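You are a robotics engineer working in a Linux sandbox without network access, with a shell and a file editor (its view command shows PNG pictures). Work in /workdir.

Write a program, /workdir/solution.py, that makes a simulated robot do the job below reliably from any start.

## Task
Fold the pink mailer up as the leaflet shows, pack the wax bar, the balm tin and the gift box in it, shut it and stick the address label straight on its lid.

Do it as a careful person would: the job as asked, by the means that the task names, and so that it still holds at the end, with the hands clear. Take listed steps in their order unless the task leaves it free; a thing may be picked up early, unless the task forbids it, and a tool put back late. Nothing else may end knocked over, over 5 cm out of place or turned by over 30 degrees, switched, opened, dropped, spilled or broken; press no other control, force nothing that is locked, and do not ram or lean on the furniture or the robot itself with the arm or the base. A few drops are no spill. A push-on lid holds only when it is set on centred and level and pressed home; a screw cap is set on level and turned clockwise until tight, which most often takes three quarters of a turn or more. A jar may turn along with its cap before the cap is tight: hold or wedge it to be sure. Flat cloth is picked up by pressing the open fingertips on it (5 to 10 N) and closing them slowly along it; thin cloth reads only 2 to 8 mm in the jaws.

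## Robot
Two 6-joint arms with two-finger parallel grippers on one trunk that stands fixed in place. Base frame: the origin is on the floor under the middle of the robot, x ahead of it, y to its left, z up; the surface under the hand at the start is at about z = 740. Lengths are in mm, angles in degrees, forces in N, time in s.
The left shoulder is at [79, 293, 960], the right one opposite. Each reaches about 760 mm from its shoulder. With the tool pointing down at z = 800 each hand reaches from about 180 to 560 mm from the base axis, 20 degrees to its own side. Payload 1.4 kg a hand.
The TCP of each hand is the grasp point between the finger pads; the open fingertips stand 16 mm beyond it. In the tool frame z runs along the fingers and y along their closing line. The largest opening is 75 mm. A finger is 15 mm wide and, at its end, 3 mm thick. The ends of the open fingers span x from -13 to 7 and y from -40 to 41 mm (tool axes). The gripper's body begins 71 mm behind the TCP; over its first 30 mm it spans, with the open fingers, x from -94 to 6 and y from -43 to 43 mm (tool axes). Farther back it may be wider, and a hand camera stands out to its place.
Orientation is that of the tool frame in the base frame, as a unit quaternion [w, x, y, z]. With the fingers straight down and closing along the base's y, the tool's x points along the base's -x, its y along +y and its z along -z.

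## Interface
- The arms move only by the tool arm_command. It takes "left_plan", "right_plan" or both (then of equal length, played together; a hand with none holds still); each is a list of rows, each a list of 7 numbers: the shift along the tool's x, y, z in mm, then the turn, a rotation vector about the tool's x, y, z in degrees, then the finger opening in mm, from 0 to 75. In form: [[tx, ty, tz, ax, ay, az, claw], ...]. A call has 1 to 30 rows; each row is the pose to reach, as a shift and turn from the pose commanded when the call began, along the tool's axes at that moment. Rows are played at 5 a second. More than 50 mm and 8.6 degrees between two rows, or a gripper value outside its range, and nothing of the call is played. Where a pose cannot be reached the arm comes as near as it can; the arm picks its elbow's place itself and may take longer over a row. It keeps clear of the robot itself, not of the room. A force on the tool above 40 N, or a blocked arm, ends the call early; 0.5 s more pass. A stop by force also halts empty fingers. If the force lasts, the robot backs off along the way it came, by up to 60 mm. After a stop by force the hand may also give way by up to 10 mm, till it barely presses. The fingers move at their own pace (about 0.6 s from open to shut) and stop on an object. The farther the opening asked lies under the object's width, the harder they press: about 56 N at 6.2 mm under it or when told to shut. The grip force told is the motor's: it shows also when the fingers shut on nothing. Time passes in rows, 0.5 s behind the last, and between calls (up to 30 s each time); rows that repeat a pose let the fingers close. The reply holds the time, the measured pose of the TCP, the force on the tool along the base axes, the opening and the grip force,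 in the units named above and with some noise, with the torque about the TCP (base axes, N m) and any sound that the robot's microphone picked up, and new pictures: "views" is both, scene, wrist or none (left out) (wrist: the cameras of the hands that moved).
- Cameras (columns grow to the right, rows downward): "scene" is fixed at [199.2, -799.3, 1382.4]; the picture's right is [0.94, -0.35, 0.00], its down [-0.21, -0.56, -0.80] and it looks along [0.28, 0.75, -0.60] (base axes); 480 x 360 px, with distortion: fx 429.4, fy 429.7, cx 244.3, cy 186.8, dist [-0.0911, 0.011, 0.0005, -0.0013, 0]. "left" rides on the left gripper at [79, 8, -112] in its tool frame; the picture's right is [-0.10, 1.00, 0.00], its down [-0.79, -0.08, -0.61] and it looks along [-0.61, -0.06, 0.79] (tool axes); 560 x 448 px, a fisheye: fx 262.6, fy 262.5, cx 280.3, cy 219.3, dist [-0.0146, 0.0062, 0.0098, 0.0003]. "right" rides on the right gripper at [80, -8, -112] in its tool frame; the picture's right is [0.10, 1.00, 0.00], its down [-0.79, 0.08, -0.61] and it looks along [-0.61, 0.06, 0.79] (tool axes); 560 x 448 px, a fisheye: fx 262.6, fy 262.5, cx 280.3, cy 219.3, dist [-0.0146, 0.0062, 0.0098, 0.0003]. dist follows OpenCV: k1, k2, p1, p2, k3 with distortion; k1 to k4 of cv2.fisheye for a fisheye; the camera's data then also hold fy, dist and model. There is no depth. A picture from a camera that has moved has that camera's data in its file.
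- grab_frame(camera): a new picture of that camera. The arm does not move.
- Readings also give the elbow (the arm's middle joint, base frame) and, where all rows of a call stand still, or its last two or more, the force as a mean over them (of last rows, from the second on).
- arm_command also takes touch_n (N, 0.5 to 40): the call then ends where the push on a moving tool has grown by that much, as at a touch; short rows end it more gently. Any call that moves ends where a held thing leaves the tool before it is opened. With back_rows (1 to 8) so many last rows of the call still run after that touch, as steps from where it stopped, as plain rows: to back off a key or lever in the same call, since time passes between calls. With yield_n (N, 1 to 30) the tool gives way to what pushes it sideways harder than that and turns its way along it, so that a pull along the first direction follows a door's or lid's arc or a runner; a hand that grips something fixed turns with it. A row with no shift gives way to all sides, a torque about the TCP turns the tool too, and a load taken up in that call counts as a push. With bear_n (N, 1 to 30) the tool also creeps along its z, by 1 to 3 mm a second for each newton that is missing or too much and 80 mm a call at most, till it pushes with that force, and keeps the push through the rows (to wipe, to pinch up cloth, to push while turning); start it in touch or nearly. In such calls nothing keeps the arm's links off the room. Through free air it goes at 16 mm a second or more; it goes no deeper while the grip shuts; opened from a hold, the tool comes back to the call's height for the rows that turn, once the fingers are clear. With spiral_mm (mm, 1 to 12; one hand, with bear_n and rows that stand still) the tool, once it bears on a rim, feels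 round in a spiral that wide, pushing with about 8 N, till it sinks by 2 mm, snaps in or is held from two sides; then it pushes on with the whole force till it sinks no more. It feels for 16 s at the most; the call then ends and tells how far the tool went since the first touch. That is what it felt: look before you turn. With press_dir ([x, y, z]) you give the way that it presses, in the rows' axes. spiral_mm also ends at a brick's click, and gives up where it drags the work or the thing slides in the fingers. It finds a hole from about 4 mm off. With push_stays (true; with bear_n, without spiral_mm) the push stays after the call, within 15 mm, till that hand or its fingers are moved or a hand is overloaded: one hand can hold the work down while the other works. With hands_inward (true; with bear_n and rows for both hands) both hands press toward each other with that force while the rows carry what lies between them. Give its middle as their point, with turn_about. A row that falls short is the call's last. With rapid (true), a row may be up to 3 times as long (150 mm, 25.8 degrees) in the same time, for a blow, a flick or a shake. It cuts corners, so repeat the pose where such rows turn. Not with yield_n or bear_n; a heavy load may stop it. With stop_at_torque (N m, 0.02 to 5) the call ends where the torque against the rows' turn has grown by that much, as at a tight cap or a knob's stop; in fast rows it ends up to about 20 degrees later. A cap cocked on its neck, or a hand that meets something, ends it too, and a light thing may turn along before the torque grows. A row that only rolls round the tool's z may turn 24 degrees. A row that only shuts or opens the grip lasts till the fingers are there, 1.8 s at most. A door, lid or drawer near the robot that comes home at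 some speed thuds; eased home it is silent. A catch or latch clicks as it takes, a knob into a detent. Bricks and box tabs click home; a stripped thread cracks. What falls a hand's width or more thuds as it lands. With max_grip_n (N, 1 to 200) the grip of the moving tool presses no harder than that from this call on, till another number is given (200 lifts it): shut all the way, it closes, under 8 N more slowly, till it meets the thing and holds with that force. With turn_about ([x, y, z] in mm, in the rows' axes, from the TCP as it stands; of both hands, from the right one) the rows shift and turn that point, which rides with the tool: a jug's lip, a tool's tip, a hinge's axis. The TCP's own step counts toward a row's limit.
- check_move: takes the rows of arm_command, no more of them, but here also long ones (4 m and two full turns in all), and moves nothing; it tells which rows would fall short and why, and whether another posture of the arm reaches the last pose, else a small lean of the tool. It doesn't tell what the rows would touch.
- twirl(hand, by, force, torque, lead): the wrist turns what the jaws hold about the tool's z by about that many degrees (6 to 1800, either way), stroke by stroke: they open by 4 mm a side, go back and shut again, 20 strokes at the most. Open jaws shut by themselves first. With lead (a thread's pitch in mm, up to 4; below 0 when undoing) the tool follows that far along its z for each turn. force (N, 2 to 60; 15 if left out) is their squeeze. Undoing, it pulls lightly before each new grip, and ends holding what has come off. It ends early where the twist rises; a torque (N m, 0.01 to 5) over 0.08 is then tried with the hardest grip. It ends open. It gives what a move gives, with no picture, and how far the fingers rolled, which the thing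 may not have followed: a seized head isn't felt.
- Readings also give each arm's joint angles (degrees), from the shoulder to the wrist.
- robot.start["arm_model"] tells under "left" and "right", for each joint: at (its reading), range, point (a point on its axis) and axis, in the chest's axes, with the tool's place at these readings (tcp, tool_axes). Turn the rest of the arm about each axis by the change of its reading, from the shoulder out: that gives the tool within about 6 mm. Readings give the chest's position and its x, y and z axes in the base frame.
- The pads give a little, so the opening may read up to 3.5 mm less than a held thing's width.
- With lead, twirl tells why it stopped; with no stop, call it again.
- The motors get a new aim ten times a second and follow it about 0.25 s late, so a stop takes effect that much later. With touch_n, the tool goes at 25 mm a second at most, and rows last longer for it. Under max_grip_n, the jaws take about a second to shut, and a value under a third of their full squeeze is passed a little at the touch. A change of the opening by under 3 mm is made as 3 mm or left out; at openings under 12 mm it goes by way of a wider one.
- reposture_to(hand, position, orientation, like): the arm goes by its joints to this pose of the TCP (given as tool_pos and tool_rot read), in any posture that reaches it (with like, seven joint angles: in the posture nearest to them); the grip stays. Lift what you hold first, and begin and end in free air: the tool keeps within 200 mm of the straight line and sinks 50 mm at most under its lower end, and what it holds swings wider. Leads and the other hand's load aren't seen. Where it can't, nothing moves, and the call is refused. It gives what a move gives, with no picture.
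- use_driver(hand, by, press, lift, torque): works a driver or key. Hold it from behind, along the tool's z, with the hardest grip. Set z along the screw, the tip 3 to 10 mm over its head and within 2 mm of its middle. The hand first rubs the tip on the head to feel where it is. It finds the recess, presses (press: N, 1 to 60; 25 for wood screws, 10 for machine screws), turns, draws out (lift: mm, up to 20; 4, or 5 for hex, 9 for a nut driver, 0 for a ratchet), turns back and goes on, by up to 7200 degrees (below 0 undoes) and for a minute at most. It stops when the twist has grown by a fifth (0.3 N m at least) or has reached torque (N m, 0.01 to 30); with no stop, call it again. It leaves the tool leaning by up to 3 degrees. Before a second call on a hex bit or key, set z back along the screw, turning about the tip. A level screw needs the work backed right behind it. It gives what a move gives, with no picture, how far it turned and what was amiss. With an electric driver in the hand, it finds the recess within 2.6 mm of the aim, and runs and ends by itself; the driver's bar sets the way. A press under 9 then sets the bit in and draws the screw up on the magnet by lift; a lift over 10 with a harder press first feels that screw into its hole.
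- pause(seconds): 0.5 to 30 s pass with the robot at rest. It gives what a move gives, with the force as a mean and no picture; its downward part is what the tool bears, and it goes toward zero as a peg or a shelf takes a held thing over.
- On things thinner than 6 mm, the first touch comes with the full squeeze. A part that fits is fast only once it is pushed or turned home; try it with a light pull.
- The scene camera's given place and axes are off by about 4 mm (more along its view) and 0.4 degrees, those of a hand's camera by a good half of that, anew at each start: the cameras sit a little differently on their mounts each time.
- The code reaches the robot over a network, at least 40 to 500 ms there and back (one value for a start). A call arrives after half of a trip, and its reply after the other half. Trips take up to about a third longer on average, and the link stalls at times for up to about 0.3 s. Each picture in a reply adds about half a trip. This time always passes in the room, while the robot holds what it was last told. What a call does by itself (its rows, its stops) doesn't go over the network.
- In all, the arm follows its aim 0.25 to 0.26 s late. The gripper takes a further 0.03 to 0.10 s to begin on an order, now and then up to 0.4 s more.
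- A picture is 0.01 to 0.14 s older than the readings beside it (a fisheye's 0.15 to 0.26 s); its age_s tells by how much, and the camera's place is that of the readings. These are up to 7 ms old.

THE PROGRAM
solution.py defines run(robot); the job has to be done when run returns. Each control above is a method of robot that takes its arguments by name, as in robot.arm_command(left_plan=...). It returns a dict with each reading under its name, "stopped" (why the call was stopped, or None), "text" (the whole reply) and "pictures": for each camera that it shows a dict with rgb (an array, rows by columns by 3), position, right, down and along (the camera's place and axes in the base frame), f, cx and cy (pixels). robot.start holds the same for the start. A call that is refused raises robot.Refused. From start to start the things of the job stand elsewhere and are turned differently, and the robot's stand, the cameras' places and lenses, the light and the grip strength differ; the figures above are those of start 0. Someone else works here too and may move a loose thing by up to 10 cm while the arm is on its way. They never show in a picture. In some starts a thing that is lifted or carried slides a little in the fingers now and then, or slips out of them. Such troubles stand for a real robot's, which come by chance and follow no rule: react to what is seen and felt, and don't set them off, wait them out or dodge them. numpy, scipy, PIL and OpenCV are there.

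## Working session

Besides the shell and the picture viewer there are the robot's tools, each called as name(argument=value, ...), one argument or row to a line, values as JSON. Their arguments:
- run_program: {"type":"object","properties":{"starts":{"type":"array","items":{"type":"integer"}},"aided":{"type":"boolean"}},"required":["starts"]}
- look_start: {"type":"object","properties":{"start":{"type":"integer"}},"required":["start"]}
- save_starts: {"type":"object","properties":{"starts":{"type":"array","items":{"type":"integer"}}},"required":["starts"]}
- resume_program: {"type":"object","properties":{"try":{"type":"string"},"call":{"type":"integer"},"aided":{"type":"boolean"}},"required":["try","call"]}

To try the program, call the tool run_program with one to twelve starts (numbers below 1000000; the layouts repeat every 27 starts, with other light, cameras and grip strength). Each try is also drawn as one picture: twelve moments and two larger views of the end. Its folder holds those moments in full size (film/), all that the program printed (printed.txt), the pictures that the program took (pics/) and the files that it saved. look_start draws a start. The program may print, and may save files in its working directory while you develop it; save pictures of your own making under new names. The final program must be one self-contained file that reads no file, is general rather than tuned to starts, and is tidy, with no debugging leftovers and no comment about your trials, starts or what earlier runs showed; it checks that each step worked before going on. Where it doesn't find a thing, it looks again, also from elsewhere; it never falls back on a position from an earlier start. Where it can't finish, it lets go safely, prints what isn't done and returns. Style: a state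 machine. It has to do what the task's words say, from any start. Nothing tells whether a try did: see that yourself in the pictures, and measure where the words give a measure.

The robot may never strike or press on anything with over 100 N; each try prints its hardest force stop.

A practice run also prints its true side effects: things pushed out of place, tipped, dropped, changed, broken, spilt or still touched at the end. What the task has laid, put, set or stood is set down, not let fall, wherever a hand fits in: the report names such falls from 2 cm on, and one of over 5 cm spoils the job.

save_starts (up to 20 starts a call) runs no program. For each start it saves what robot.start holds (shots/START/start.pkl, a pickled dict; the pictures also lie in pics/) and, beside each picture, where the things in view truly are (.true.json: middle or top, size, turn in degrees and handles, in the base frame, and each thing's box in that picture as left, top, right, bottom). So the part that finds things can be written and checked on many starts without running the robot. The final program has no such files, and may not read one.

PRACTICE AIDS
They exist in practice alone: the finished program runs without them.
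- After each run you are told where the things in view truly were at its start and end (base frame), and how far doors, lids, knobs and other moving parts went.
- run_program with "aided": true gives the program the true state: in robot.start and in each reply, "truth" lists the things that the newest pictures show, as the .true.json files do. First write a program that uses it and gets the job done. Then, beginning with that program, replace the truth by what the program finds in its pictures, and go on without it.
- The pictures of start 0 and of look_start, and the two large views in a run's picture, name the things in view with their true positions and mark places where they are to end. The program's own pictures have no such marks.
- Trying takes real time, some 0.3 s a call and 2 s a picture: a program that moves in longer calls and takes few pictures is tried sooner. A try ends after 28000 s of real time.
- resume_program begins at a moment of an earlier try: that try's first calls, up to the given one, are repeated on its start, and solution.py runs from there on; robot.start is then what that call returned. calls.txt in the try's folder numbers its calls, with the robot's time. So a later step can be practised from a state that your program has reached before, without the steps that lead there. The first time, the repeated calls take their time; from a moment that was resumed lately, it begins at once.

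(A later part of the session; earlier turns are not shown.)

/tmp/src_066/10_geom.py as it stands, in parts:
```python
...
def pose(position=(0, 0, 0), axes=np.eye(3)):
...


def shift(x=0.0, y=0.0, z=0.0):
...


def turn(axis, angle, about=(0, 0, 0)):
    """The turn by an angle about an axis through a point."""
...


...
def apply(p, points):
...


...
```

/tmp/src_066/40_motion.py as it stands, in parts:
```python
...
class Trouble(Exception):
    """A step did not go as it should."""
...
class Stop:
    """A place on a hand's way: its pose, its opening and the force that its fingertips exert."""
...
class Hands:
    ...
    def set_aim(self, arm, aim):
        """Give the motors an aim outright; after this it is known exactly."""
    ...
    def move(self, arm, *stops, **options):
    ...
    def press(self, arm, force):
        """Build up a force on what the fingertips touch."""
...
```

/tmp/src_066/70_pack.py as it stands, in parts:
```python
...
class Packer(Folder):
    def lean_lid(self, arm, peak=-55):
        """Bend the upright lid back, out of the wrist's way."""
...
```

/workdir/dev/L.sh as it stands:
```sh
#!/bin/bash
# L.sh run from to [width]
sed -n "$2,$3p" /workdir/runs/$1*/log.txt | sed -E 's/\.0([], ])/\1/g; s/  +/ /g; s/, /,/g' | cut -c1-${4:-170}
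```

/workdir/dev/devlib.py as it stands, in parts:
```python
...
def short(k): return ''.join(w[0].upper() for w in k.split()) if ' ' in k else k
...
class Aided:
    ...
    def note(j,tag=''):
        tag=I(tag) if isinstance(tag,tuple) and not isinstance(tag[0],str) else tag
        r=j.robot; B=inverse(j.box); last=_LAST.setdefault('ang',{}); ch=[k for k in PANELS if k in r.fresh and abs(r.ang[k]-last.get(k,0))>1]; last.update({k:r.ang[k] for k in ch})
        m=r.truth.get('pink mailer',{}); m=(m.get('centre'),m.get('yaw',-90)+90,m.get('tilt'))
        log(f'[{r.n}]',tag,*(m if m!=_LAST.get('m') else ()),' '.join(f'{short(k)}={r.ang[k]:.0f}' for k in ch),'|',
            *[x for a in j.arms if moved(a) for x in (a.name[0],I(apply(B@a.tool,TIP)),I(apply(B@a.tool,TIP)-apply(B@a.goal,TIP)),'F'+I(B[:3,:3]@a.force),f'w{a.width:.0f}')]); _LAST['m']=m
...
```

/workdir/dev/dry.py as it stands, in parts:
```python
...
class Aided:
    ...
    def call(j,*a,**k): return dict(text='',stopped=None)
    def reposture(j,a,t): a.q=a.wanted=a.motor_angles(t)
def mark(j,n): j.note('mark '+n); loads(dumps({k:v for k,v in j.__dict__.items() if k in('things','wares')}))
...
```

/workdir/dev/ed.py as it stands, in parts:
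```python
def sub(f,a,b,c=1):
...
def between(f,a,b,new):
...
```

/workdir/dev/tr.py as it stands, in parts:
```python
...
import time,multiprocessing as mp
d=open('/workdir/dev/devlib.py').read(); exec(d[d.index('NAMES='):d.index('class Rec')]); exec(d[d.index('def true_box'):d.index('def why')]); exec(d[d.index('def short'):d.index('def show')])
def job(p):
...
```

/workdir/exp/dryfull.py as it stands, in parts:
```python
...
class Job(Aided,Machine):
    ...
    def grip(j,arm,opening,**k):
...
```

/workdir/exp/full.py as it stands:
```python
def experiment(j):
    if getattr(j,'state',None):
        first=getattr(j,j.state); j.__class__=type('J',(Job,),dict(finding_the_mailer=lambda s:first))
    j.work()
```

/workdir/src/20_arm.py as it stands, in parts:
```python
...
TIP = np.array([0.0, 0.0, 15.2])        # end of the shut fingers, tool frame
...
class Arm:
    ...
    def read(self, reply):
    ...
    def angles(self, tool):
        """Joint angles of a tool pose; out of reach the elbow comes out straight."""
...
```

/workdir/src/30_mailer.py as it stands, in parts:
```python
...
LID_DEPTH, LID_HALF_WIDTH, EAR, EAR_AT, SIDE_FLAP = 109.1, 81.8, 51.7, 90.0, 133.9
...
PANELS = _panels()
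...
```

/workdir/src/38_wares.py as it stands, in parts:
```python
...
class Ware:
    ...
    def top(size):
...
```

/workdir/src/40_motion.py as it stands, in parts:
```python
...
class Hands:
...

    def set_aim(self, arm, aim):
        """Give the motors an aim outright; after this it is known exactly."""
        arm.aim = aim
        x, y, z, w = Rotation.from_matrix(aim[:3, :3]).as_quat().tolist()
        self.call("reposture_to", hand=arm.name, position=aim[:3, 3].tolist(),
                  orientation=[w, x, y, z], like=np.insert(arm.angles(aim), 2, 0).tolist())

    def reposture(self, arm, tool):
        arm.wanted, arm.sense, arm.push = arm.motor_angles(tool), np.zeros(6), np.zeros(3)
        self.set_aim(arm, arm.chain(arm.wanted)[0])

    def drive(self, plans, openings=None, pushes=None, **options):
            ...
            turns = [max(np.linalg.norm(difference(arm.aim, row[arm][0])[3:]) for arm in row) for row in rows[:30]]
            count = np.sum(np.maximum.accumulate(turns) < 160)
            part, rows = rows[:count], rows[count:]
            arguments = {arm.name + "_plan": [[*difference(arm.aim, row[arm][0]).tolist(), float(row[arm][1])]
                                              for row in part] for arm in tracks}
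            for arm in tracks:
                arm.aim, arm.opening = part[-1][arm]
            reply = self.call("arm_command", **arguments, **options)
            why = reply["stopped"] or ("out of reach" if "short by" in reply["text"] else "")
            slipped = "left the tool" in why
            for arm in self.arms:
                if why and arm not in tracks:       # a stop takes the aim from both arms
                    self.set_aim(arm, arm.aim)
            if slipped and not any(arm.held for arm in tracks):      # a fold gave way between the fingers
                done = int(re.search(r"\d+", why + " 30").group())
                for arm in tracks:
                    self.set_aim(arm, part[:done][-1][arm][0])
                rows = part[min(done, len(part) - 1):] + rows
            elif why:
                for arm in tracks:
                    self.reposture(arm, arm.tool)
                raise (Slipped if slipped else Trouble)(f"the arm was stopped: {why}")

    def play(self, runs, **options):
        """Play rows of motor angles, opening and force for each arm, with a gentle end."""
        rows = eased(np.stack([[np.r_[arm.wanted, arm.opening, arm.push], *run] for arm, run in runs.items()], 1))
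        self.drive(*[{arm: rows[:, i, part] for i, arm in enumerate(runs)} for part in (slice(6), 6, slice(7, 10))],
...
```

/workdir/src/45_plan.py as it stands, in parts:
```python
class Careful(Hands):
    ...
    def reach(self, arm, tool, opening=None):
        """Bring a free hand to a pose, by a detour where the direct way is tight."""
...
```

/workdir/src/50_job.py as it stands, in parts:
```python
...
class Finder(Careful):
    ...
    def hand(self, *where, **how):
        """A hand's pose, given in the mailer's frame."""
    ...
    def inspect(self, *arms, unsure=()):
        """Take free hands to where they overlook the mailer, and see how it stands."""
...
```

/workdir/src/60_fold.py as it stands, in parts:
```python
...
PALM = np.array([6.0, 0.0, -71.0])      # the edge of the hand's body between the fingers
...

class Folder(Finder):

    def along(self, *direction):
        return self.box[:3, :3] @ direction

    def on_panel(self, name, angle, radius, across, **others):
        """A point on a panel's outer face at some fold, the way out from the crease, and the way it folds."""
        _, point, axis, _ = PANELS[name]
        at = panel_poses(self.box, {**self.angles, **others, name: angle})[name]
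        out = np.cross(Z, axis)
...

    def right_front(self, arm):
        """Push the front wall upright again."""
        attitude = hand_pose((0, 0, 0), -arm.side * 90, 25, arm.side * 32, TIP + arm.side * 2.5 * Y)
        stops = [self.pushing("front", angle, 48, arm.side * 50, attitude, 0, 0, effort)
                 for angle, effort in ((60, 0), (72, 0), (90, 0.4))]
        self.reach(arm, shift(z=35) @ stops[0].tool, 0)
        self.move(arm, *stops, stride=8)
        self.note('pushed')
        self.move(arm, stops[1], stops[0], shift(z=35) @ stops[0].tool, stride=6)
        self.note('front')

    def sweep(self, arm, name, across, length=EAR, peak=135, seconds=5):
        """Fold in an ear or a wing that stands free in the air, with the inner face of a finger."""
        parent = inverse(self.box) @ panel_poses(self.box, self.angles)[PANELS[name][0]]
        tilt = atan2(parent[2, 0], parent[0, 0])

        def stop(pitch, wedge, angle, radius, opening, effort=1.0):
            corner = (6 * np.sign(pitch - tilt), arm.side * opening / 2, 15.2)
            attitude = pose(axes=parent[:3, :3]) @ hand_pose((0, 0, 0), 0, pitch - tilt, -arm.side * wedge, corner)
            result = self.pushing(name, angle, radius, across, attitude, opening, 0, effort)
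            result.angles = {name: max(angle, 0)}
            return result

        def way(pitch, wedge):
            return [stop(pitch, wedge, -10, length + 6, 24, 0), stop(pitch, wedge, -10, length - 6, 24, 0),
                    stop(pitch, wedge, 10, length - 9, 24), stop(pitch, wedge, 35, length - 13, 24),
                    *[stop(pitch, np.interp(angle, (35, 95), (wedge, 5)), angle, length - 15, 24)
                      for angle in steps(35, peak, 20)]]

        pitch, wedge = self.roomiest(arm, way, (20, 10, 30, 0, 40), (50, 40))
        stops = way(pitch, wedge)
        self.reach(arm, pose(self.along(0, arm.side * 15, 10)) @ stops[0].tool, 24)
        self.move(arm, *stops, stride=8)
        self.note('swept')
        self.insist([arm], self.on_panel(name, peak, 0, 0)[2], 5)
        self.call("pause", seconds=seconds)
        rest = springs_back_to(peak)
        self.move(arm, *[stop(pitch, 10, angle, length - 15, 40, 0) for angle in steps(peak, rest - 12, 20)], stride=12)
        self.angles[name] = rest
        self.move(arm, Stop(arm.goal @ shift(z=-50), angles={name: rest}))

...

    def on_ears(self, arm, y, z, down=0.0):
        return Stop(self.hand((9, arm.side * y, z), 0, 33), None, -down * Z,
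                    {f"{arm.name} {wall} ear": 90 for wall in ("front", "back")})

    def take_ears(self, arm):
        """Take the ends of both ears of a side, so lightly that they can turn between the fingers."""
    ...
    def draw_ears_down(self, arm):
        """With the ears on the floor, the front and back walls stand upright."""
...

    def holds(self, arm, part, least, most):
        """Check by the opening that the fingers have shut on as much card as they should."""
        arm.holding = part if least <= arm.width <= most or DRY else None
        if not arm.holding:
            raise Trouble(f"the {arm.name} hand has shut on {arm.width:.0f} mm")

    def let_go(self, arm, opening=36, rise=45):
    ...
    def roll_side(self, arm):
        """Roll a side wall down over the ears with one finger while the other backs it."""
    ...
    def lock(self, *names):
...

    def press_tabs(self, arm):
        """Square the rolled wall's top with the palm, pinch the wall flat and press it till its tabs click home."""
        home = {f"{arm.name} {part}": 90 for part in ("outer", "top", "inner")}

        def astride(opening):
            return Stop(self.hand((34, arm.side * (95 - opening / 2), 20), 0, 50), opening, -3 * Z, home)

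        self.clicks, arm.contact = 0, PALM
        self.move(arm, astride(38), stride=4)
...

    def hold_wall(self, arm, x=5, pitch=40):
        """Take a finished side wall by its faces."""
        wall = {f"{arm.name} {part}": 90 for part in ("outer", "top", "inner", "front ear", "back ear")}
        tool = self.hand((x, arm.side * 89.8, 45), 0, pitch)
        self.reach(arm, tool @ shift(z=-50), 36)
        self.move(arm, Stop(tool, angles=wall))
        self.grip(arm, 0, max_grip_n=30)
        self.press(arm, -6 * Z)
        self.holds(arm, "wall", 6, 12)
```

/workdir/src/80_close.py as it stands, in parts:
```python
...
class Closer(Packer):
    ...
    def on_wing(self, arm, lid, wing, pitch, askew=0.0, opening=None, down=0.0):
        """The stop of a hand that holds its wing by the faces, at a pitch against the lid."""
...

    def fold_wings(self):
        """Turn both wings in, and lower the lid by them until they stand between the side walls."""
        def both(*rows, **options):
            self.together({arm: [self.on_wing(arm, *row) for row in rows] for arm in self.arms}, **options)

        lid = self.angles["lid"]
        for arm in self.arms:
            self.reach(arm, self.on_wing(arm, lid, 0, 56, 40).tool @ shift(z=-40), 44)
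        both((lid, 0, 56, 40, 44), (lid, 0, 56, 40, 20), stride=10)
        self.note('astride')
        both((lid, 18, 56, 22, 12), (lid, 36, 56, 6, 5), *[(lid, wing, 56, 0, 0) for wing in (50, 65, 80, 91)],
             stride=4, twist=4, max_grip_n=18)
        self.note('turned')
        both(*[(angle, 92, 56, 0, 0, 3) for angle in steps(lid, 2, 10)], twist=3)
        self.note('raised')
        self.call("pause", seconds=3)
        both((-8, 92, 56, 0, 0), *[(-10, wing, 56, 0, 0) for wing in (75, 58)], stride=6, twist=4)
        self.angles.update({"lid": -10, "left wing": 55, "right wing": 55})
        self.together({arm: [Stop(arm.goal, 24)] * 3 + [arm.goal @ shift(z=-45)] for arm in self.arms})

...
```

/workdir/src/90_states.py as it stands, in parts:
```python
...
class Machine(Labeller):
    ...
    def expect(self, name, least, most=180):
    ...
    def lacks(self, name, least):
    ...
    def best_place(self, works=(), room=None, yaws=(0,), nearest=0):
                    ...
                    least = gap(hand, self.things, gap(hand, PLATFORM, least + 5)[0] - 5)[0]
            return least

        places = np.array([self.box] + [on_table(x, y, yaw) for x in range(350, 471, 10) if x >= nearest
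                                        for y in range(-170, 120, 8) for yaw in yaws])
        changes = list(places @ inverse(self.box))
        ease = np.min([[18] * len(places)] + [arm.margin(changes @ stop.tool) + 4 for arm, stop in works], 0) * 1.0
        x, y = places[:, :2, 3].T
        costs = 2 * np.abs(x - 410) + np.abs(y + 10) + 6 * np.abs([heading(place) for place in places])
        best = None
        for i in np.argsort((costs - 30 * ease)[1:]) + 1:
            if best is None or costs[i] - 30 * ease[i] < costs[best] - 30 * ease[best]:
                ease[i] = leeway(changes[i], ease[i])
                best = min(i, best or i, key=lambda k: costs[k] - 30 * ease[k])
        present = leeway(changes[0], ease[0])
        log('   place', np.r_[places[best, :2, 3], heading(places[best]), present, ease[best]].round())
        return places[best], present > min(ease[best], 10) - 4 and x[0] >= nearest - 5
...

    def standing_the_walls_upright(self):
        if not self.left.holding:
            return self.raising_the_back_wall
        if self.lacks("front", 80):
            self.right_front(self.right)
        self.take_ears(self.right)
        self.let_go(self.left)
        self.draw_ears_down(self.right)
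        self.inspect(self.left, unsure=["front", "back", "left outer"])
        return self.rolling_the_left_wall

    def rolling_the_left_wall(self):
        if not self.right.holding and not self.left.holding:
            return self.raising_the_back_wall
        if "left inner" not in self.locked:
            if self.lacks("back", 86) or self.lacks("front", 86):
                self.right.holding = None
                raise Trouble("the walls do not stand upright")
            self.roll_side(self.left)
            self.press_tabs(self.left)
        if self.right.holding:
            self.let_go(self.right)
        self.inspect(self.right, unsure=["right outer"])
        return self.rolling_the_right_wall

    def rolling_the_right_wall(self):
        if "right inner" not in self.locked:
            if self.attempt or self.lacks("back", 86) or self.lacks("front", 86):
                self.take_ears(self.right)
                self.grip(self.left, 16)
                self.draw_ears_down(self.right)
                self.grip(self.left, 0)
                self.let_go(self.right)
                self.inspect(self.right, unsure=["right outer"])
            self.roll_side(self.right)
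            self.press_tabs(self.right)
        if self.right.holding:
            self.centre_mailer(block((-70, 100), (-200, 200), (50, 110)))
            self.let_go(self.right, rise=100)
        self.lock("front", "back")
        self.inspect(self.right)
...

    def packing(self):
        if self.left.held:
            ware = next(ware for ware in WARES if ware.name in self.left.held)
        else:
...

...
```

```bash
cd /workdir && cat dev/ed.py && python3 - <<'E'
exec(open('dev/ed.py').read())
between('60','    def right_front','    def sweep','')
between('60','    def on_ears','    def holds','''    def draw_ears_down(self, arm, x):
        """Pull what the fingers get of a side's ears down to the floor: that brings their walls upright.

        On the way they are held so lightly that they can turn between the fingers.
        """
        ears = {f"{arm.name} {wall} ear": 90 for wall in ("front", "back")}
        leaning = turn(Y, self.angles["front"] - 90, PANELS["front"][1]) if x < 0 else pose()
        outside, grasp = [self.hand(apply(leaning, (x, arm.side * y, 21)), 0, 33) for y in (94, EAR_AT)]
        self.reach(arm, outside @ shift(z=-65), 36)
        self.move(arm, Stop(outside, angles=ears), stride=12)
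        self.move(arm, Stop(grasp, 14))
        self.grip(arm, 0, max_grip_n=12)
        self.note('light')
        self.holds(arm, "ears", 1, 6)
        self.move(arm, Stop(self.hand((x + 3, arm.side * EAR_AT, 5), 0, 33), None, -20 * Z), stride=2)
        self.note('down')
        self.grip(arm, 0, max_grip_n=45)
        self.move(arm, Stop(arm.tool, push=-14 * Z))
        self.note('firm')
        self.angles["front"] = 90

''')
between('60','    def press_tabs','    def hold_wall','''    def astride(self, arm, opening):
        """The stop of a hand that has a rolled wall between its fingers and its palm on top."""
        return Stop(self.hand((34, arm.side * (95 - opening / 2), 20), 0, 50), opening, -3 * Z, finished_wall(arm))

    def square_wall(self, arm):
        arm.contact = PALM
        self.move(arm, self.astride(arm, 38), stride=4)
        self.press(arm, -24 * Z)
        self.note('squared')
        self.press(arm, -3 * Z)
        self.move(arm, self.astride(arm, 12), stride=2)

    def press_tabs(self, arm, *forces):
        """Pinch the rolled wall flat and press it down; tells whether its tabs have clicked home."""
        for force in forces:
            self.press(arm, -3 * Z)
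            self.grip(arm, 0, max_grip_n=45)
            self.note('pinched')
            if not 6 < arm.width < 12 and not DRY:
                raise Trouble(f"the {arm.name} wall is not between the fingers")
            self.grip(arm, 16)
            self.press(arm, -force * Z)
            self.note(force)
            if self.clicks or DRY:
                return True
        return False

    def keep_wall(self, arm):
        """Take the wall that has just clicked home by its faces."""
        self.lock(*finished_wall(arm))
        self.move(arm, Stop(arm.tool), self.hand((30, arm.side * 89.8, 36), 0, 40), stride=6)
        arm.contact = TIP
        self.grip(arm, 0)
        self.press(arm, -8 * Z)
        self.holds(arm, "wall", 6, 12)

''')
sub('60','''        wall = {f"{arm.name} {part}": 90 for part in ("outer", "top", "inner", "front ear", "back ear")}
''','')
sub('60','Stop(tool, angles=wall)','Stop(tool, angles=finished_wall(arm))')
sub('60','''class Folder(Finder):
''','''def finished_wall(arm):
    return {f"{arm.name} {part}": 90 for part in ("outer", "top", "inner", "front ear", "back ear")}


class Folder(Finder):
''')
sub('80','    def fold_wings(self):','''    def draw_lid_forward(self, arm):
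        """Pull at a wing from behind, so that the back wall comes fully upright."""
        lid = self.angles["lid"]
        pulling = self.on_wing(arm, lid + 25, 10, 56, 30, 16)
        pulling.push = self.along(-2.3, 0, 0)
        self.reach(arm, self.on_wing(arm, lid, 0, 56, 40).tool @ shift(z=-40), 44)
        self.move(arm, self.on_wing(arm, lid, 0, 56, 40, 44), self.on_wing(arm, lid, 0, 56, 40, 20), pulling, stride=8)
        self.note('pulled')

    def fold_wings(self):''')
between('90','    def standing_the_walls_upright','    def packing','''    def standing_the_walls_upright(self):
        if not self.left.holding:
            return self.raising_the_back_wall
        if self.lacks("front", 82):
            self.draw_ears_down(self.right, -15)
            self.let_go(self.right)
            self.inspect(self.right, unsure=["front"])
            self.expect("front", 78)
        self.draw_ears_down(self.right, 11)
        self.let_go(self.left)
        self.inspect(self.left, unsure=["front", "back", "left outer"])
        return self.leaning_the_lid_back

    def leaning_the_lid_back(self):
        self.lean_lid(self.left)
        self.inspect(self.left, unsure=["lid"])
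        self.expect("lid", -45, -12)
        return self.rolling_the_left_wall

    def rolling_the_left_wall(self):
        self.clicks = 0
        self.roll_side(self.left)
        self.square_wall(self.left)
        if not self.press_tabs(self.left, 12, 20, 26):
            raise Trouble("the tabs do not click home")
        self.keep_wall(self.left)
        self.note('kept')
        self.let_go(self.right)
        self.inspect(self.right, unsure=["right outer"])
        return self.rolling_the_right_wall

    def rolling_the_right_wall(self):
        self.clicks = 0
        self.roll_side(self.right)
        self.square_wall(self.right)
        if not self.press_tabs(self.right, 14):
            self.let_go(self.left)
            self.draw_lid_forward(self.left)
            if not self.clicks and not self.press_tabs(self.right, 20, 26):
                raise Trouble("the tabs do not click home")
        self.keep_wall(self.right)
        return None

''')
E
python3 - <<'E'
import re
p='/workdir/dev/devlib.py'; s=open(p).read()
s=s.replace("abs(r.ang[k]-last.get(k,0))>1]","abs(r.ang[k]-last.get(k,0))>(.35 if k in('front','back') else 2)]").replace("' '.join(f'{short(k)}={r.ang[k]:.0f}' for k in ch)","' '.join(f'{short(k)}={r.ang[k]:.{int(k in (\"front\",\"back\"))}f}' for k in ch)")
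open(p,'w').write(s)
E
sed -i 's/TRIES=3/TRIES=1/' exp/base.py; sed -i "s/self.note(('heaved', self.angles\[\"back\"\]))/self.note(('heaved', round(self.angles['back'])))/" src/60_fold.py
python3 dev/build.py exp/full.py 070_start0 standing_the_walls_upright
```

```text
def sub(f,a,b,c=1):
    import glob
    f=glob.glob(f'/workdir/src/{f}*')[0] if '/' not in f else f
    s=open(f).read(); assert a in s,(f,a); open(f,'w').write(s.replace(a,b,c))
def between(f,a,b,new):
    import glob
    f=glob.glob(f'/workdir/src/{f}*')[0] if '/' not in f else f
    s=open(f).read(); i=s.index(a); k=s.index(b,i) if b else len(s); open(f,'w').write(s[:i]+new+s[k:])
resume at call 222
```

resume_program(
  try="070_start0",
  call=222,
  aided=true,
)

```text
start 0: the program ran to its end; ended at 595 s after 15 calls; force stops 0; side effects: none; picture: runs/071_start0/film.png
truly, at the start (base frame, mm): pink mailer middle [362.0, -96.0, 741.0], turned -73.0 degrees; wax bar middle [435.0, 245.0, 753.0], turned -79.0 degrees; pink mailer inside top [366.0, -95.0, 743.0], turned -73.0 degrees; balm tin middle [350.0, 224.0, 753.0], turned -68.0 degrees; gift box middle [521.0, 266.0, 753.0], turned -72.0 degrees; address label middle [431.0, -420.0, 815.0], turned -54.0 degrees; pink mailer left inner wall middle [303.0, 92.0, 741.0], turned to 0.0 degrees (shut 90.0, open 0.0); order tray middle [435.0, 245.0, 744.0], turned -76.0 degrees; pink mailer left wall top middle [313.0, 58.0, 741.0], turned to 0.0 degrees (shut 90.0, open 0.0); pink mailer front wall middle [277.0, -123.0, 741.0], turned to 0.0 degrees (shut 90.0, open 0.0); pink mailer left back ear middle [411.0, 40.0, 741.0], turned to 0.0 degrees (shut 90.0, open 0.0); pink mailer left outer wall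 middle [324.0, 24.0, 741.0], turned to -0.0 degrees (shut 90.0, open 0.0); pink mailer right front ear middle [313.0, -232.0, 741.0], turned to -0.0 degrees (shut 90.0, open 0.0); pink mailer right outer wall middle [400.0, -216.0, 741.0], turned to -0.0 degrees (shut 90.0, open 0.0); pink mailer left lid wing middle [499.0, 58.0, 741.0], turned to 0.0 degrees (shut 90.0, open 0.0); pink mailer right wall top middle [410.0, -251.0, 741.0], turned to 0.0 degrees (shut 90.0, open 0.0)
truly, at the end (base frame, mm): pink mailer middle [401.0, -4.0, 742.0], turned -87.0 degrees; wax bar middle [435.0, 245.0, 753.0], turned -79.0 degrees; pink mailer inside top [405.0, -3.0, 743.0], turned -87.0 degrees; balm tin middle [350.0, 224.0, 753.0], turned -68.0 degrees; gift box middle [521.0, 266.0, 753.0], turned -72.0 degrees; address label middle [431.0, -420.0, 815.0], turned -54.0 degrees; pink mailer right front ear middle [372.0, -99.0, 775.0], turned to 81.0 degrees (shut 90.0, open 0.0); pink mailer left front ear middle [362.0, 86.0, 775.0], turned to 86.8 degrees (shut 90.0, open 0.0); pink mailer left wall top middle [394.0, 140.0, 788.0], turned to 1.0 degrees (shut 90.0, open 0.0); pink mailer left inner wall middle [393.0, 165.0, 813.0], turned to 1.1 degrees (shut 90.0, open 0.0); pink mailer left outer wall middle [395.0, 113.0, 764.0], turned to 42.9 degrees (shut 90.0, open 0.0); pink mailer left back ear middle [460.0, 97.0, 780.0], turned to 72.5 degrees (shut 90.0, open 0.0); pink mailer right wall top middle [409.0, -153.0, 780.0], turned to 1.1 degrees (shut 90.0, open 0.0); pink mailer right outer wall middle [408.0, -124.0, 760.0], turned to 34.2 degrees (shut 90.0, open 0.0); pink mailer right inner wall middle [411.0, -182.0, 801.0], turned to 1.1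 degrees (shut 90.0, open 0.0); pink mailer front wall middle [342.0, -7.0, 774.0], turned to 84.9 degrees (shut 90.0, open 0.0)
truly, parts that move: pink mailer left inner wall turns from 90 (shut) to 0 (open) degrees: 0 at the start, 0 to 4.6 on the way, 1.1 at the end; pink mailer left wall top turns from 90 (shut) to 0 (open) degrees: 0 at the start, 0 to 5.5 on the way, 1 at the end; pink mailer front wall turns from 90 (shut) to 0 (open) degrees: 0 at the start, 0 to 143.7 on the way, 84.9 at the end; pink mailer left back ear turns from 90 (shut) to 0 (open) degrees: 0 at the start, 0 to 142.2 on the way, 72.5 at the end; pink mailer left outer wall turns from 90 (shut) to 0 (open) degrees: -0 at the start, -0 to 95.8 on the way, 42.9 at the end; pink mailer right front ear turns from 90 (shut) to 0 (open) degrees: -0 at the start, -19.8 to 139.1 on the way, 81 at the end; pink mailer right outer wall turns from 90 (shut) to 0 (open) degrees: -0 at the start, -0 to 95.3 on the way, 34.2 at the end; pink mailer left lid wing turns from 90 (shut) to 0 (open) degrees: 0 at the start, 0 to 0.2 on the way, 0.2 at the end
```

```bash
cd /workdir && dev/L.sh 071 1 80
```

```text
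== mark standing_the_walls_upright 222 t 568.5
[226] light [403,-2,741] 1 0 front=68.8 back=87.7 LFE=86 LBE=90 LO=43 RFE=90 RBE=82 RO=37 | l (33,88,28) (-8,1,-6) F(-2,1,8) w2 r (-26,-90,34) (-1,0,0) F(-1,-1,0) w3
 ! 227 right hand out of reach,approached as far as the arm can: row 14 (row 14: the arm would meet the robot's body; short by 5 mm and 1 degrees)
!! Trouble while standing the walls upright: the arm was stopped: out of reach.
!! Not done: standing the walls upright,and the steps after it.
== mark None 237 t 594.6
== mark end 237 t 594.6
real 64.76 cpu 3.24 pics 0
```

```bash
cd /workdir && cat src/35_room.py; sed -n 1,125p src/20_arm.py; sed -n 227,228p runs/071_start0/calls.txt | cut -c1-300
```

```text
# ---------------------------------------------------------------- keeping clear

class Solid:
    """A convex body: the planes of its faces, and points along its edges."""

    def __init__(self, corners, spacing=6.0):
        hull = ConvexHull(np.asarray(corners, float))
        self.corners = hull.points[hull.vertices]
        self.planes = np.unique(hull.equations.round(5), axis=0)
        on = np.abs(self.corners @ self.planes[:, :3].T + self.planes[:, 3]) < 0.02
        self.points = np.vstack([np.linspace(a, b, 2 + int(np.linalg.norm(b - a) / spacing))
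                                 for (a, on_a), (b, on_b) in itertools.combinations(zip(self.corners, on), 2)
                                 if np.sum(on_a & on_b) > 1])
        self.middle = (self.corners.min(0) + self.corners.max(0)) / 2
        self.radius = np.linalg.norm(self.corners - self.middle, axis=1).max()

    def depth(self, points):
        """About how far points lie outside; below zero they are inside."""
        return (points @ self.planes[:, :3].T + self.planes[:, 3]).max(-1)


def block(xs, ys, zs, spacing=8.0):
    return Solid(list(itertools.product(xs, ys, zs)), spacing)


def rod(a, b, radius):
    axis = unit(np.subtract(b, a))
    u = unit(np.cross(axis, Y if abs(axis[1]) < 0.9 else X))
    return Solid([np.add(end, radius * (cos(t) * u + sin(t) * np.cross(axis, u)))
                  for end in (a, b) for t in range(0, 360, 36)], 15.0)


def gap(first, second, enough=30.0):
    """Smallest distance between two sets of placed solids, and the names of the nearest two."""
    best, names = (enough, None, None), list(second)
    middles = np.reshape([apply(at, solid.middle) for solid, at in second.values()], (-1, 3))
    radii = [solid.radius for solid, _ in second.values()]
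    for name, (a, at_a) in first.items():
        back = inverse(at_a)
        for i in np.flatnonzero(a.depth(apply(back, middles)) - radii < best[0]):
            b, b_in_a = second[names[i]][0], back @ second[names[i]][1]
            distance = min(a.depth(apply(b_in_a, b.points)).min(), b.depth(apply(inverse(b_in_a), a.points)).min())
            if distance < best[0]:
                best = (distance, name, names[i])
    return best


def _finger(side, *sections):
    return Solid([(x, side * y, z) for z, far, thick in sections for x in (far, 7) for y in (0, thick)], 4.0)


FINGER_ENDS = {side: _finger(side, (15.5, -6, 2.6), (-13, -30, 7.6)) for side in SIDES}
FINGER_ROOTS = {side: _finger(side, (-13, -30, 7.6), (-41, -60, 19.5), (-53, -75, 24.6), (-68, -75, 24.6))
                for side in SIDES}
HAND_BODY = {
    "knuckles": block((-92, -70), (-43, 43), (-68, -52)),
    "plate": block((-94, 10), (-43, 43), (-85, -68)),
    "motor": rod((-44, 0, -85), (-44, 0, -195), 30),
    "camera": Solid([(x, y, z) for x, low, high, half in [(-20, -135, -115, 10), (70, -135, -100, 20), (97, -135, -108, 20)]
                     for y in (-half, half) for z in (low, high)], 8.0),
}
WRIST_LINK = rod((0, 0, -105), (0, 0, 0), 32)
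WRIST_MOTOR = rod((0, 0, 0), (0, 0, 88), 30)
FOREARM = rod((0, 0, -252), (0, 0, 0), 30)
PLATFORM = {"platform": (block((-100, 158), (-420, 420), (795, 852), 20.0), pose())}
TABLE = {"table": (block((-500, 1500), (-1500, 1500), (0, TABLE_Z), 5000.0), pose())}
BOARDS = {name: Solid(np.vstack([panel[3] - CARD / 2 * Z, panel[3] + CARD / 2 * Z])) for name, panel in PANELS.items()}


def pointing(at, direction):
    across = unit(np.cross(direction, (0.01, 0.02, 1)))
    return pose(at, np.transpose([across, np.cross(unit(direction), across), unit(direction)]))


def arm_solids(arm, tool, opening):
    solids = {name: (solid, tool) for name, solid in HAND_BODY.items()}
    solids["camera"] = HAND_BODY["camera"], tool @ shift(y=8 * arm.side)
    for side in SIDES:
        finger = tool @ shift(y=side * opening / 2)
        solids[f"tip {side}"], solids[f"finger {side}"] = (FINGER_ENDS[side], finger), (FINGER_ROOTS[side], finger)
    solids.update({name: (solid, tool @ at) for name, (solid, at) in arm.held.items()})
    _, elbow, bend, wrist = arm.chain(arm.angles(tool))[1]
    solids["wrist"] = WRIST_LINK, pointing(wrist, wrist - bend)
    solids["wrist motor"] = WRIST_MOTOR, pointing(wrist, np.cross(wrist - bend, np.cross(Z, wrist - arm.base)))
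    solids["forearm"] = FOREARM, pointing(bend, bend - elbow)
    return solids


def mailer_solids(frame, angles):
    return {name: (BOARDS[name], at) for name, at in panel_poses(frame, angles).items()}


# ---------------------------------------------------------------- one arm

TIP = np.array([0.0, 0.0, 15.2])        # end of the shut fingers, tool frame
DOWN = pose(axes=np.diag([-1.0, 1.0, -1.0]))


def hand_pose(point, yaw=0.0, pitch=0.0, lean=0.0, at=TIP):
    """Tool pose that puts the tool point `at` on `point`.

    At zero angles the fingers point down and the camera looks along +x.
    pitch swings the fingers ahead, lean swings them to the left.
    """
    return (pose(point) @ turn(Z, yaw) @ turn(X, lean) @ turn(Y, -pitch)
            @ DOWN @ pose(-np.asarray(at, float)))


class Arm:
    """Kinematics of an arm, and how its true pose differs from the read one."""

    contact = TIP       # where the hand bears on things
    JOINTS = [0, 1, 3, 4, 5, 6]
    STIFFNESS = np.radians([80, 80, 80, 10, 10, 10])         # N m for each degree
    PLAY = np.array([0.19, 0.08, 0.02, 0.1, 0.19, 0.2])      # lag behind the motor
    FLEX = np.array([0.06, 0.06, 0.06, 0.1, 0.1, 0.1])       # bend of a link for each degree of its motor
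    # Errors: joint zeros, flex per N m, base shift and tilt, camera mount.
    ERROR_MEAN = np.r_[0, 0, 0, 1, 0, 0, 0.045, 0.04, 0.6, 0.55, 6, 0, -4, 0, -0.5, np.zeros(6)]
    ERROR_SPREAD = np.r_[1, 1, 1, 3, 3, 3, 0.04, 0.04, 0.3, 0.3, 12, 12, 8, 0.6, 0.6,
                         2.5, 2.5, 2.5, 0.25, 0.25, 0.25]

    def __init__(self, name, start):
        self.name = name
        self.side = 1 if name == "left" else -1
        model = start["arm_model"][name]
        at = np.array(model["at"])[self.JOINTS]
        points = np.array(model["point"])[self.JOINTS] + start["chest position"]
        axes = np.array(model["axis"])[self.JOINTS]
        self.limits = np.array(model["range"])[self.JOINTS]
        self.base = np.r_[points[0, :2], points[1, 2]]
        wrist = points[4] + axes[4] * (axes[4] @ (points[3] - points[4]))
        self.lengths = np.linalg.norm(np.diff([self.base, *points[1:4], wrist], axis=0), axis=1)
        forearm = points[3] - points[2]
        self.crook = at[1] + at[2] - atan2(np.hypot(*forearm[:2]), forearm[2])
        self.to_tcp = np.array(model["tool_axes"]) @ (np.add(model["tcp"], start["chest position"]) - wrist)
        self.errors = self.ERROR_MEAN.copy()
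        self.aim = None                  # the pose that the motors were last told
        self.read(start)
        self.aim = self.reading
        self.wanted = self.q.copy()      # the motor angles that this aim is meant to give
        self.sense = np.zeros(6)         # the way that each joint was last driven
        self.push = np.zeros(3)          # the force that the fingertips are to exert
        self.held = {}                   # the solid that the hand carries, with its pose in the tool's frame
        self.holding = None              # the part by which the hand keeps the mailer in place
        self.lags = []                   # lags seen at the ends of free moves
        self.drag, self.sag = np.ones(6), np.zeros(6)
        self.opening = min(self.width, 75.0)
        self.mount = inverse(self.reading) @ View(start["pictures"][name]).pose

    def read(self, reply):
        w, x, y, z = reply[self.name + "_tool_rot"]
        self.reading = pose(reply[self.name + "_tool_pos"], Rotation.from_quat([x, y, z, w]).as_matrix())
        self.q = self.angles(self.reading)
        self.width = reply[self.name + "_grip_width"]
        self.force = np.array(reply[self.name + "_ft_force"])
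        self.strain = np.zeros(6) if self.aim is None else self.angles(self.aim) - self.q

    def chain(self, q):
        """Tool pose, and the places of shoulder, elbow and the two wrist joints."""
        q = np.asarray(q, float)[..., None]
        yaw = -self.side * q[..., 0, :]
        ahead, left = cos(yaw) * X + sin(yaw) * Y, cos(yaw) * Y - sin(yaw) * X
        upper, fore, hand = np.moveaxis(np.cumsum(q[..., 1:4, :], -2), -2, 0)
        links = [ahead] + [sin(a) * ahead + cos(a) * Z for a in (upper, fore - self.crook, hand)]
        places = self.base + np.cumsum([n * link for n, link in zip(self.lengths, links)], 0)
        back = cos(hand) * ahead - sin(hand) * Z
        swing, roll = self.side * (q[..., 4, :] - 90), -self.side * q[..., 5, :]
        z = cos(swing) * links[3] + sin(swing) * left
        across = cos(swing) * left - sin(swing) * links[3]
        tool = np.zeros(q.shape[:-2] + (4, 4))
        tool[..., :3, :3] = np.stack([cos(roll) * back + sin(roll) * across,
                                      cos(roll) * across - sin(roll) * back, z], -1)
        tool[..., :3, 3] = places[3] + tool[..., :3, :3] @ self.to_tcp
        tool[..., 3, 3] = 1
        return tool, places

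    def angles(self, tool):
        """Joint angles of a tool pose; out of reach the elbow comes out straight."""
        x, z = tool[..., :3, 0], tool[..., :3, 2]
        wrist = tool[..., :3, 3] - tool[..., :3, :3] @ self.to_tcp - self.base
        yaw = atan2(wrist[..., 1], wrist[..., 0])

        def split(v):
            return cos(yaw) * v[..., 0] + sin(yaw) * v[..., 1], cos(yaw) * v[..., 1] - sin(yaw) * v[..., 0], v[..., 2]

        z_ahead, z_left, z_up = split(z)
        x_ahead, x_left, x_up = split(x)
        hand = 180 - atan2(z_ahead, -z_up)
        swing = atan2(z_left, np.hypot(z_ahead, z_up))
        roll = atan2(cos(swing) * x_left - sin(swing) * (sin(hand) * x_ahead + cos(hand) * x_up),
                     cos(hand) * x_ahead - sin(hand) * x_up)
        offset, upper, fore, last = self.lengths
        out = split(wrist)[0] - offset - last * sin(hand)
        up = wrist[..., 2] - last * cos(hand)
        bend = np.degrees(np.arccos(np.clip((out**2 + up**2 - upper**2 - fore**2) / (2 * upper * fore), -1, 1)))
        shoulder = atan2(out, up) - atan2(fore * sin(bend), upper + fore * cos(bend))
        elbow = bend + self.crook
        return np.stack([-self.side * yaw, shoulder, elbow, hand - shoulder - elbow,
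                         90 + self.side * swing, -self.side * roll], -1)

    def load(self, q):
        """Rough torque of the arm's own weight on the four middle joints (N m)."""
        upper, fore, hand = np.moveaxis(np.cumsum(q[..., 1:4], -1), -1, 0)
        swing = q[..., 4] - 90
        wrist = sin(hand) * (0.96 + 0.43 * cos(swing))
        elbow = wrist + 4.85 * sin(fore - self.crook)
        return np.stack([elbow + 8.25 * sin(upper), elbow, wrist, 0.43 * cos(hand) * sin(swing)], -1)

    def friction(self, q):
        """How far (degrees) each joint usually lags behind its aim."""
        lag = np.zeros(q.shape) + [0.4, 0.1, 0.1, 0.55, 0.75, 0.6]
        lag[..., 1:5] += [0.135, 0.17, 0.3, 0.3] * np.abs(self.load(q))
        return lag

    def learn_friction(self, moved):
        """After a gentle stop in free air: fit each joint's lag as sense * drag + sag."""
227 581.1 s arm_command
228 581.8 s reposture_to
```

```bash
cd /workdir && grep -h "short by" runs/*/log.txt | sed -E 's/^ *! *[0-9]+ //' | sort | uniq | awk '{print length, $0}' | sort -rn | cut -c1-260 | sed -n '1p;4p;8p;12p'; sed -n 125,190p src/20_arm.py
```

```text
214 right hand would fall short: row 10, 11, 12, 13, 14, 15, 16, 17, 18, 19, 20, 21, 22, 23 (row 10: the arm would meet the other arm; short by 12.0 mm and 0.0 degrees; no clear posture reaches the last pose from here)
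144 right hand out of reach, approached as far as the arm can: row 28 (row 28: the arm would meet the robot's body; short by 4.0 mm and 1.0 degrees)
142 right hand out of reach, approached as far as the arm can: row 3 (row 3: the arm would meet the robot's body; short by 7.0 mm and 1.0 degrees)
141 right hand out of reach, approached as far as the arm can: row 17 (row 17: the arm would meet the other arm; short by 4.0 mm and 0.0 degrees)
        """After a gentle stop in free air: fit each joint's lag as sense * drag + sag."""
        self.lags.append((self.sense * moved, 1.0 * moved, self.strain / self.friction(self.q)))
        for joint, rows in enumerate(np.transpose(self.lags, (2, 0, 1))):
            rows = np.vstack([rows, (1, 0, 1), (0, 1.5, 0)])
            self.drag[joint], self.sag[joint] = np.linalg.lstsq(rows[:, :2], rows[:, 2], rcond=None)[0]

    def levers(self, q):
        """Torque on each joint (N m) for each newton on the fingertips."""
        tips = self.chain(q[..., None, :] + np.vstack([np.zeros(6), np.eye(6) * 0.01]))[0] @ np.r_[self.contact, 1]
        return np.degrees(tips[..., 1:, :3] - tips[..., :1, :3]) / 10

    def compliance(self):
        """How far (mm) the fingertips give for each newton."""
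        levers = self.levers(self.q)
        return np.radians(1000) * levers.T @ (levers * ((1 + self.FLEX) / self.STIFFNESS)[:, None])

    def true_pose(self, q, sense=0.0, errors=None):
        e = self.errors if errors is None else errors
        bent = q + e[:6] - self.PLAY * sense
        bent[..., 1:5] += e[6:10] * self.load(q)
        return pose(self.base) @ nudge(np.r_[e[10:15], 0]) @ pose(-self.base) @ self.chain(bent)[0]

    def motor_angles(self, tool):
        """Motor angles that bring the tool truly to a pose."""
        target = tool
        for _ in range(3):
            q = self.angles(target)
            target = self.chain(q)[0] @ inverse(self.true_pose(q)) @ tool
        return self.angles(target)

    def margin(self, tool):
        """How far (degrees) the joints stay from their ends at these poses."""
        q = self.motor_angles(np.asarray(tool))
        ends = np.minimum(q - self.limits[:, 0], self.limits[:, 1] - q).min(-1)
        return np.minimum(ends, q[..., 2] - self.crook - 14)

    @property
    def slack(self):
        return np.clip(self.strain / self.friction(self.q), -1, 1)

    @property
    def tool(self):
        """Where the tool truly is."""
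        loaded = self.strain - self.slack * self.friction(self.q)
        return self.true_pose(self.q - self.FLEX * loaded, self.slack)

    @property
    def goal(self):
        """Where the tool was last meant to be."""
        return self.true_pose(self.wanted)

    @property
    def true_mount(self):
        return pose(self.errors[15:18]) @ self.mount @ pose(axes=rotation(self.errors[18:]))

    def aims(self, q, pushes):
        """Motor aims for a run of wanted angles and forces; each joint is led by its friction."""
        q, pushes = np.vstack([self.wanted, q]), np.vstack([self.push, pushes])
        loaded = q + np.einsum("nji,ni->nj", self.levers(q), pushes) * (1 + self.FLEX) / self.STIFFNESS
        senses = []
        for change in np.diff(loaded, axis=0):
            self.sense = np.clip(self.sense + change / 0.1, -1, 1)
            senses.append(self.sense)
        self.wanted, self.push = q[-1], pushes[-1]
        lead = self.friction(q[1:]) * (self.drag * senses + self.sag) + self.PLAY * senses
        return self.chain(loaded[1:] + lead)[0]
```

```bash
cd /workdir && python3 - <<'E'
exec(open('dev/ed.py').read())
sub('40','''            why = reply["stopped"] or ("out of reach" if "short by" in reply["text"] else "")
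''','''            short = [float(way) for way in re.findall(r"short by ([\\d.]+) mm", reply["text"])]
            why = reply["stopped"] or ("out of reach" if sum(short) > 25 else "")
''')
sub('40','''                raise (Slipped if slipped else Trouble)(f"the arm was stopped: {why}")
''','''                raise (Slipped if slipped else Trouble)(f"the arm was stopped: {why}")
            elif short:
                for arm in tracks:
                    self.set_aim(arm, arm.aim)
''')
between('40','    def set_aim','    def reposture','''    def set_aim(self, arm, aim):
        """Give the motors an aim outright, or the nearest that they accept; after this it is known exactly."""
        for part in (0, 0.15, 0.3, 0.6, 1):
            arm.aim = between(aim, arm.reading, part)
            x, y, z, w = Rotation.from_matrix(arm.aim[:3, :3]).as_quat().tolist()
            with suppress(self.robot.Refused):
                return self.call("reposture_to", hand=arm.name, position=arm.aim[:3, 3].tolist(),
                                 orientation=[w, x, y, z], like=np.insert(arm.angles(arm.aim), 2, 0).tolist())
        raise Trouble(f"the {arm.name} arm takes no aim")

''')
sub('90','np.abs(x - 410)','np.abs(x - 420)')
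E
python3 dev/build.py exp/full.py 070_start0 standing_the_walls_upright
```

```text
resume at call 222
```

resume_program(
  try="070_start0",
  call=222,
  aided=true,
)

```text
start 0: the program ran to its end; ended at 704 s after 73 calls; force stops 0; side effects: none; picture: runs/072_start0/film.png
truly, at the start (base frame, mm): pink mailer middle [362.0, -96.0, 741.0], turned -73.0 degrees; wax bar middle [435.0, 245.0, 753.0], turned -79.0 degrees; pink mailer inside top [366.0, -95.0, 743.0], turned -73.0 degrees; balm tin middle [350.0, 224.0, 753.0], turned -68.0 degrees; gift box middle [521.0, 266.0, 753.0], turned -72.0 degrees; address label middle [431.0, -420.0, 815.0], turned -54.0 degrees; pink mailer left inner wall middle [303.0, 92.0, 741.0], turned to 0.0 degrees (shut 90.0, open 0.0); order tray middle [435.0, 245.0, 744.0], turned -76.0 degrees; pink mailer left wall top middle [313.0, 58.0, 741.0], turned to 0.0 degrees (shut 90.0, open 0.0); pink mailer front wall middle [277.0, -123.0, 741.0], turned to 0.0 degrees (shut 90.0, open 0.0); pink mailer left back ear middle [411.0, 40.0, 741.0], turned to 0.0 degrees (shut 90.0, open 0.0); pink mailer left outer wall middle [324.0, 24.0, 741.0], turned to -0.0 degrees (shut 90.0, open 0.0); pink mailer right front ear middle [313.0, -232.0, 741.0], turned to -0.0 degrees (shut 90.0, open 0.0); pink mailer right outer wall middle [400.0, -216.0, 741.0], turned to -0.0 degrees (shut 90.0, open 0.0); pink mailer left lid wing middle [499.0, 58.0, 741.0], turned to 0.0 degrees (shut 90.0, open 0.0); pink mailer right wall top middle [410.0, -251.0, 741.0], turned to 0.0 degrees (shut 90.0, open 0.0)
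truly, at the end (base frame, mm): pink mailer middle [405.0, -10.0, 741.0], turned -90.0 degrees; wax bar middle [435.0, 245.0, 753.0], turned -79.0 degrees; pink mailer inside top [409.0, -10.0, 743.0], turned -90.0 degrees; balm tin middle [350.0, 224.0, 753.0], turned -68.0 degrees; gift box middle [521.0, 266.0, 753.0], turned -72.0 degrees; address label middle [431.0, -420.0, 815.0], turned -54.0 degrees; pink mailer left wall top middle [405.0, 80.0, 808.0], turned to 69.4 degrees (shut 90.0, open 0.0); pink mailer left inner wall middle [405.0, 76.0, 777.0], turned to 109.0 degrees (shut 90.0, open 0.0); pink mailer left outer wall middle [405.0, 83.0, 774.0], turned to 89.9 degrees (shut 90.0, open 0.0); pink mailer left front ear middle [374.0, 80.0, 772.0], turned to 89.5 degrees (shut 90.0, open 0.0); pink mailer right front ear middle [374.0, -102.0, 772.0], turned to 85.7 degrees (shut 90.0, open 0.0); pink mailer left back ear middle [440.0, 80.0, 776.0], turned to 89.5 degrees (shut 90.0, open 0.0); pink mailer right back ear middle [442.0, -107.0, 776.0], turned to 73.5 degrees (shut 90.0, open 0.0); pink mailer right outer wall middle [406.0, -131.0, 760.0], turned to 33.8 degrees (shut 90.0, open 0.0); pink mailer right wall top middle [406.0, -161.0, 780.0], turned to 1.0 degrees (shut 90.0, open 0.0); pink mailer right inner wall middle [406.0, -189.0, 800.0], turned to 1.1 degrees (shut 90.0, open 0.0)
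truly, parts that move: pink mailer left inner wall turns from 90 (shut) to 0 (open) degrees: 0 at the start, 0 to 111 on the way, 109 at the end; pink mailer left wall top turns from 90 (shut) to 0 (open) degrees: 0 at the start, 0 to 98.8 on the way, 69.4 at the end; pink mailer front wall turns from 90 (shut) to 0 (open) degrees: 0 at the start, 0 to 91.2 on the way, 90.7 at the end; pink mailer left back ear turns from 90 (shut) to 0 (open) degrees: 0 at the start, 0 to 90 on the way, 89.5 at the end; pink mailer left outer wall turns from 90 (shut) to 0 (open) degrees: -0 at the start, -0 to 90.4 on the way, 89.9 at the end; pink mailer right front ear turns from 90 (shut) to 0 (open) degrees: -0 at the start, -0 to 90.6 on the way, 85.7 at the end; pink mailer right outer wall turns from 90 (shut) to 0 (open) degrees: -0 at the start, -0 to 37.4 on the way, 33.8 at the end; pink mailer left lid wing turns from 90 (shut) to 0 (open) degrees: 0 at the start, 0 to 0.2 on the way, 0.2 at the end
```

```bash
cd /workdir && dev/L.sh 072 3 80
```

```text
 ! 227 right hand out of reach,approached as far as the arm can: row 14 (row 14: the arm would meet the robot's body; short by 5 mm and 1 degrees)
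[230] down front=90.6 | r (-16,-86,15) (-4,4,10) F(0,2,20) w3
 ! 231 right hand out of reach,approached as far as the arm can: row 1 (row 1: the arm would meet the robot's body; short by 21 mm and 4 degrees)
[235] firm | r (-15,-86,17) (1,-1,1) F(4,2,10) w2
[243] seen (396,-5,1) [-0.9 -1.3 -0.4] sh0.99 front=90/90 back=88/88 LFE=88/87 LBE=88/90 LO=43/43 RFE=86 RBE=85 RO=36
[247] light front=90 RBE=89 RO=34 | r (10,-88,20) (-1,2,-1) F(-1,0,-1) w3
[248] down front=91.1 RO=28 | r (6,-85,3) (-8,5,-2) F(0,1,24) w3
[250] firm | r (10,-86,7) (3,-1,4) F(0,-1,13) w2
[256] seen (397,-3,1) [1.4 0.1 0.1] sh0.99 RFE=98/89 RO=26/26
== mark leaning_the_lid_back 256 t 621.9
[258] bent lid=-55 | l (127,46,115) (1,1,-2) F(-3,1,2) w0
[260] leaning lid=-30 | l (56,46,152) (1,1,0) F(2,-1,-1) w0
[263] seen (397,-3,1) [ 0.3 -0.4 0.1] sh0.99 lid=-31 RFE=98/89
== mark rolling_the_left_wall 263 t 643.3
[267] upright LO=90 LT=8 LI=6 | l (30,91,118) (-1,-1,1) F(-2,3,2) w16
[268] rolled LFE=90 LT=99 LI=40 | l (31,75,36) (-1,-3,1) F(-1,0,1) w41
[270] squared LI=52 | l (30,72,17) (-4,-4,-3) F(2,-2,23) w38
 ! 272 stopped in row 8 (left hand): the held thing left the tool; the commanded pose is now the measured one
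[277] pinched [404,-3,741] 1 0 back=86.6 LT=70 LI=110 RO=32 | l (35,89,24) (1,0,4) F(-1,-1,4) w8
[279] 12 | l (35,86,24) (1,-3,4) F(-1,1,17) w16
[281] pinched [404,-2,741] 1 0 front=90.6 | l (35,89,23) (1,0,3) F(-1,0,0) w8
[283] 20 front=91.1 LI=107 | l (33,88,19) (-1,-1,-1) F(-2,2,26) w16
[285] pinched LI=110 | l (35,90,23) (1,1,3) F(-2,0,3) w8
[287] 26 | l (32,88,18) (-2,-1,-2) F(-2,-1,28) w16
!! Trouble while rolling the left wall: the tabs do not click home.
!! Not done: rolling the left wall,and the steps after it.
== mark None 295 t 704.4
== mark end 295 t 704.4
real 386.89 cpu 14.53 pics 6
```

```bash
cd /workdir && python3 - <<'E'
exec(open('dev/ed.py').read())
between('60','    def draw_ears_down','    def holds','''    def take_ears(self, arm, x=11, pitch=33):
        """Take the ends of both ears of a side, or farther in front just the one, so lightly that they can turn."""
        ears = {f"{arm.name} {wall} ear": 90 for wall in ("front", "back")}
        leaning = turn(Y, self.angles["front"] - 90, PANELS["front"][1]) if x < 0 else pose()
        outside, grasp = [self.hand(apply(leaning, (x, arm.side * y, 21)), 0, pitch) for y in (94, EAR_AT)]
        if arm.holding == "ears":
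            self.move(arm, Stop(arm.tool), Stop(arm.tool, 14), Stop(arm.tool))
        else:
            self.reach(arm, outside @ shift(z=-65), 36)
            self.move(arm, Stop(outside, angles=ears), stride=12)
        self.move(arm, Stop(grasp, 14), stride=6)
        self.grip(arm, 0, max_grip_n=12)
        self.note('light')
        self.holds(arm, "ears", 1, 6)

    def draw_ears_down(self, arm, x=11, pitch=33, force=20):
        """With its ears on the floor, a wall stands upright."""
        self.move(arm, Stop(self.hand((x + 3, arm.side * EAR_AT, 5), 0, pitch), None, -force * Z), stride=2)
        self.note('down')
        self.grip(arm, 0, max_grip_n=45)
        self.move(arm, Stop(arm.tool, push=-0.7 * force * Z))
        self.note('firm')
        self.angles["front"] = 90

''')
sub('90','''            self.draw_ears_down(self.right, -15)
''','''            self.take_ears(self.right, -22, 15)
            self.draw_ears_down(self.right, -22, 15, 10)
''')
sub('90','''        self.draw_ears_down(self.right, 11)
        self.let_go(self.left)
''','''        self.take_ears(self.right)
        self.let_go(self.left)
        self.draw_ears_down(self.right)
''')
sub('90','''        if not self.press_tabs(self.left, 12, 20, 26):
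            raise Trouble("the tabs do not click home")
''','''        if not self.press_tabs(self.left, 14):
            self.take_ears(self.right)
            self.draw_ears_down(self.right)
            if not self.clicks and not self.press_tabs(self.left, 20, 26):
                raise Trouble("the tabs do not click home")
''')
E
python3 dev/build.py exp/full.py 072_start0 rolling_the_left_wall
```

```text
resume at call 263
```

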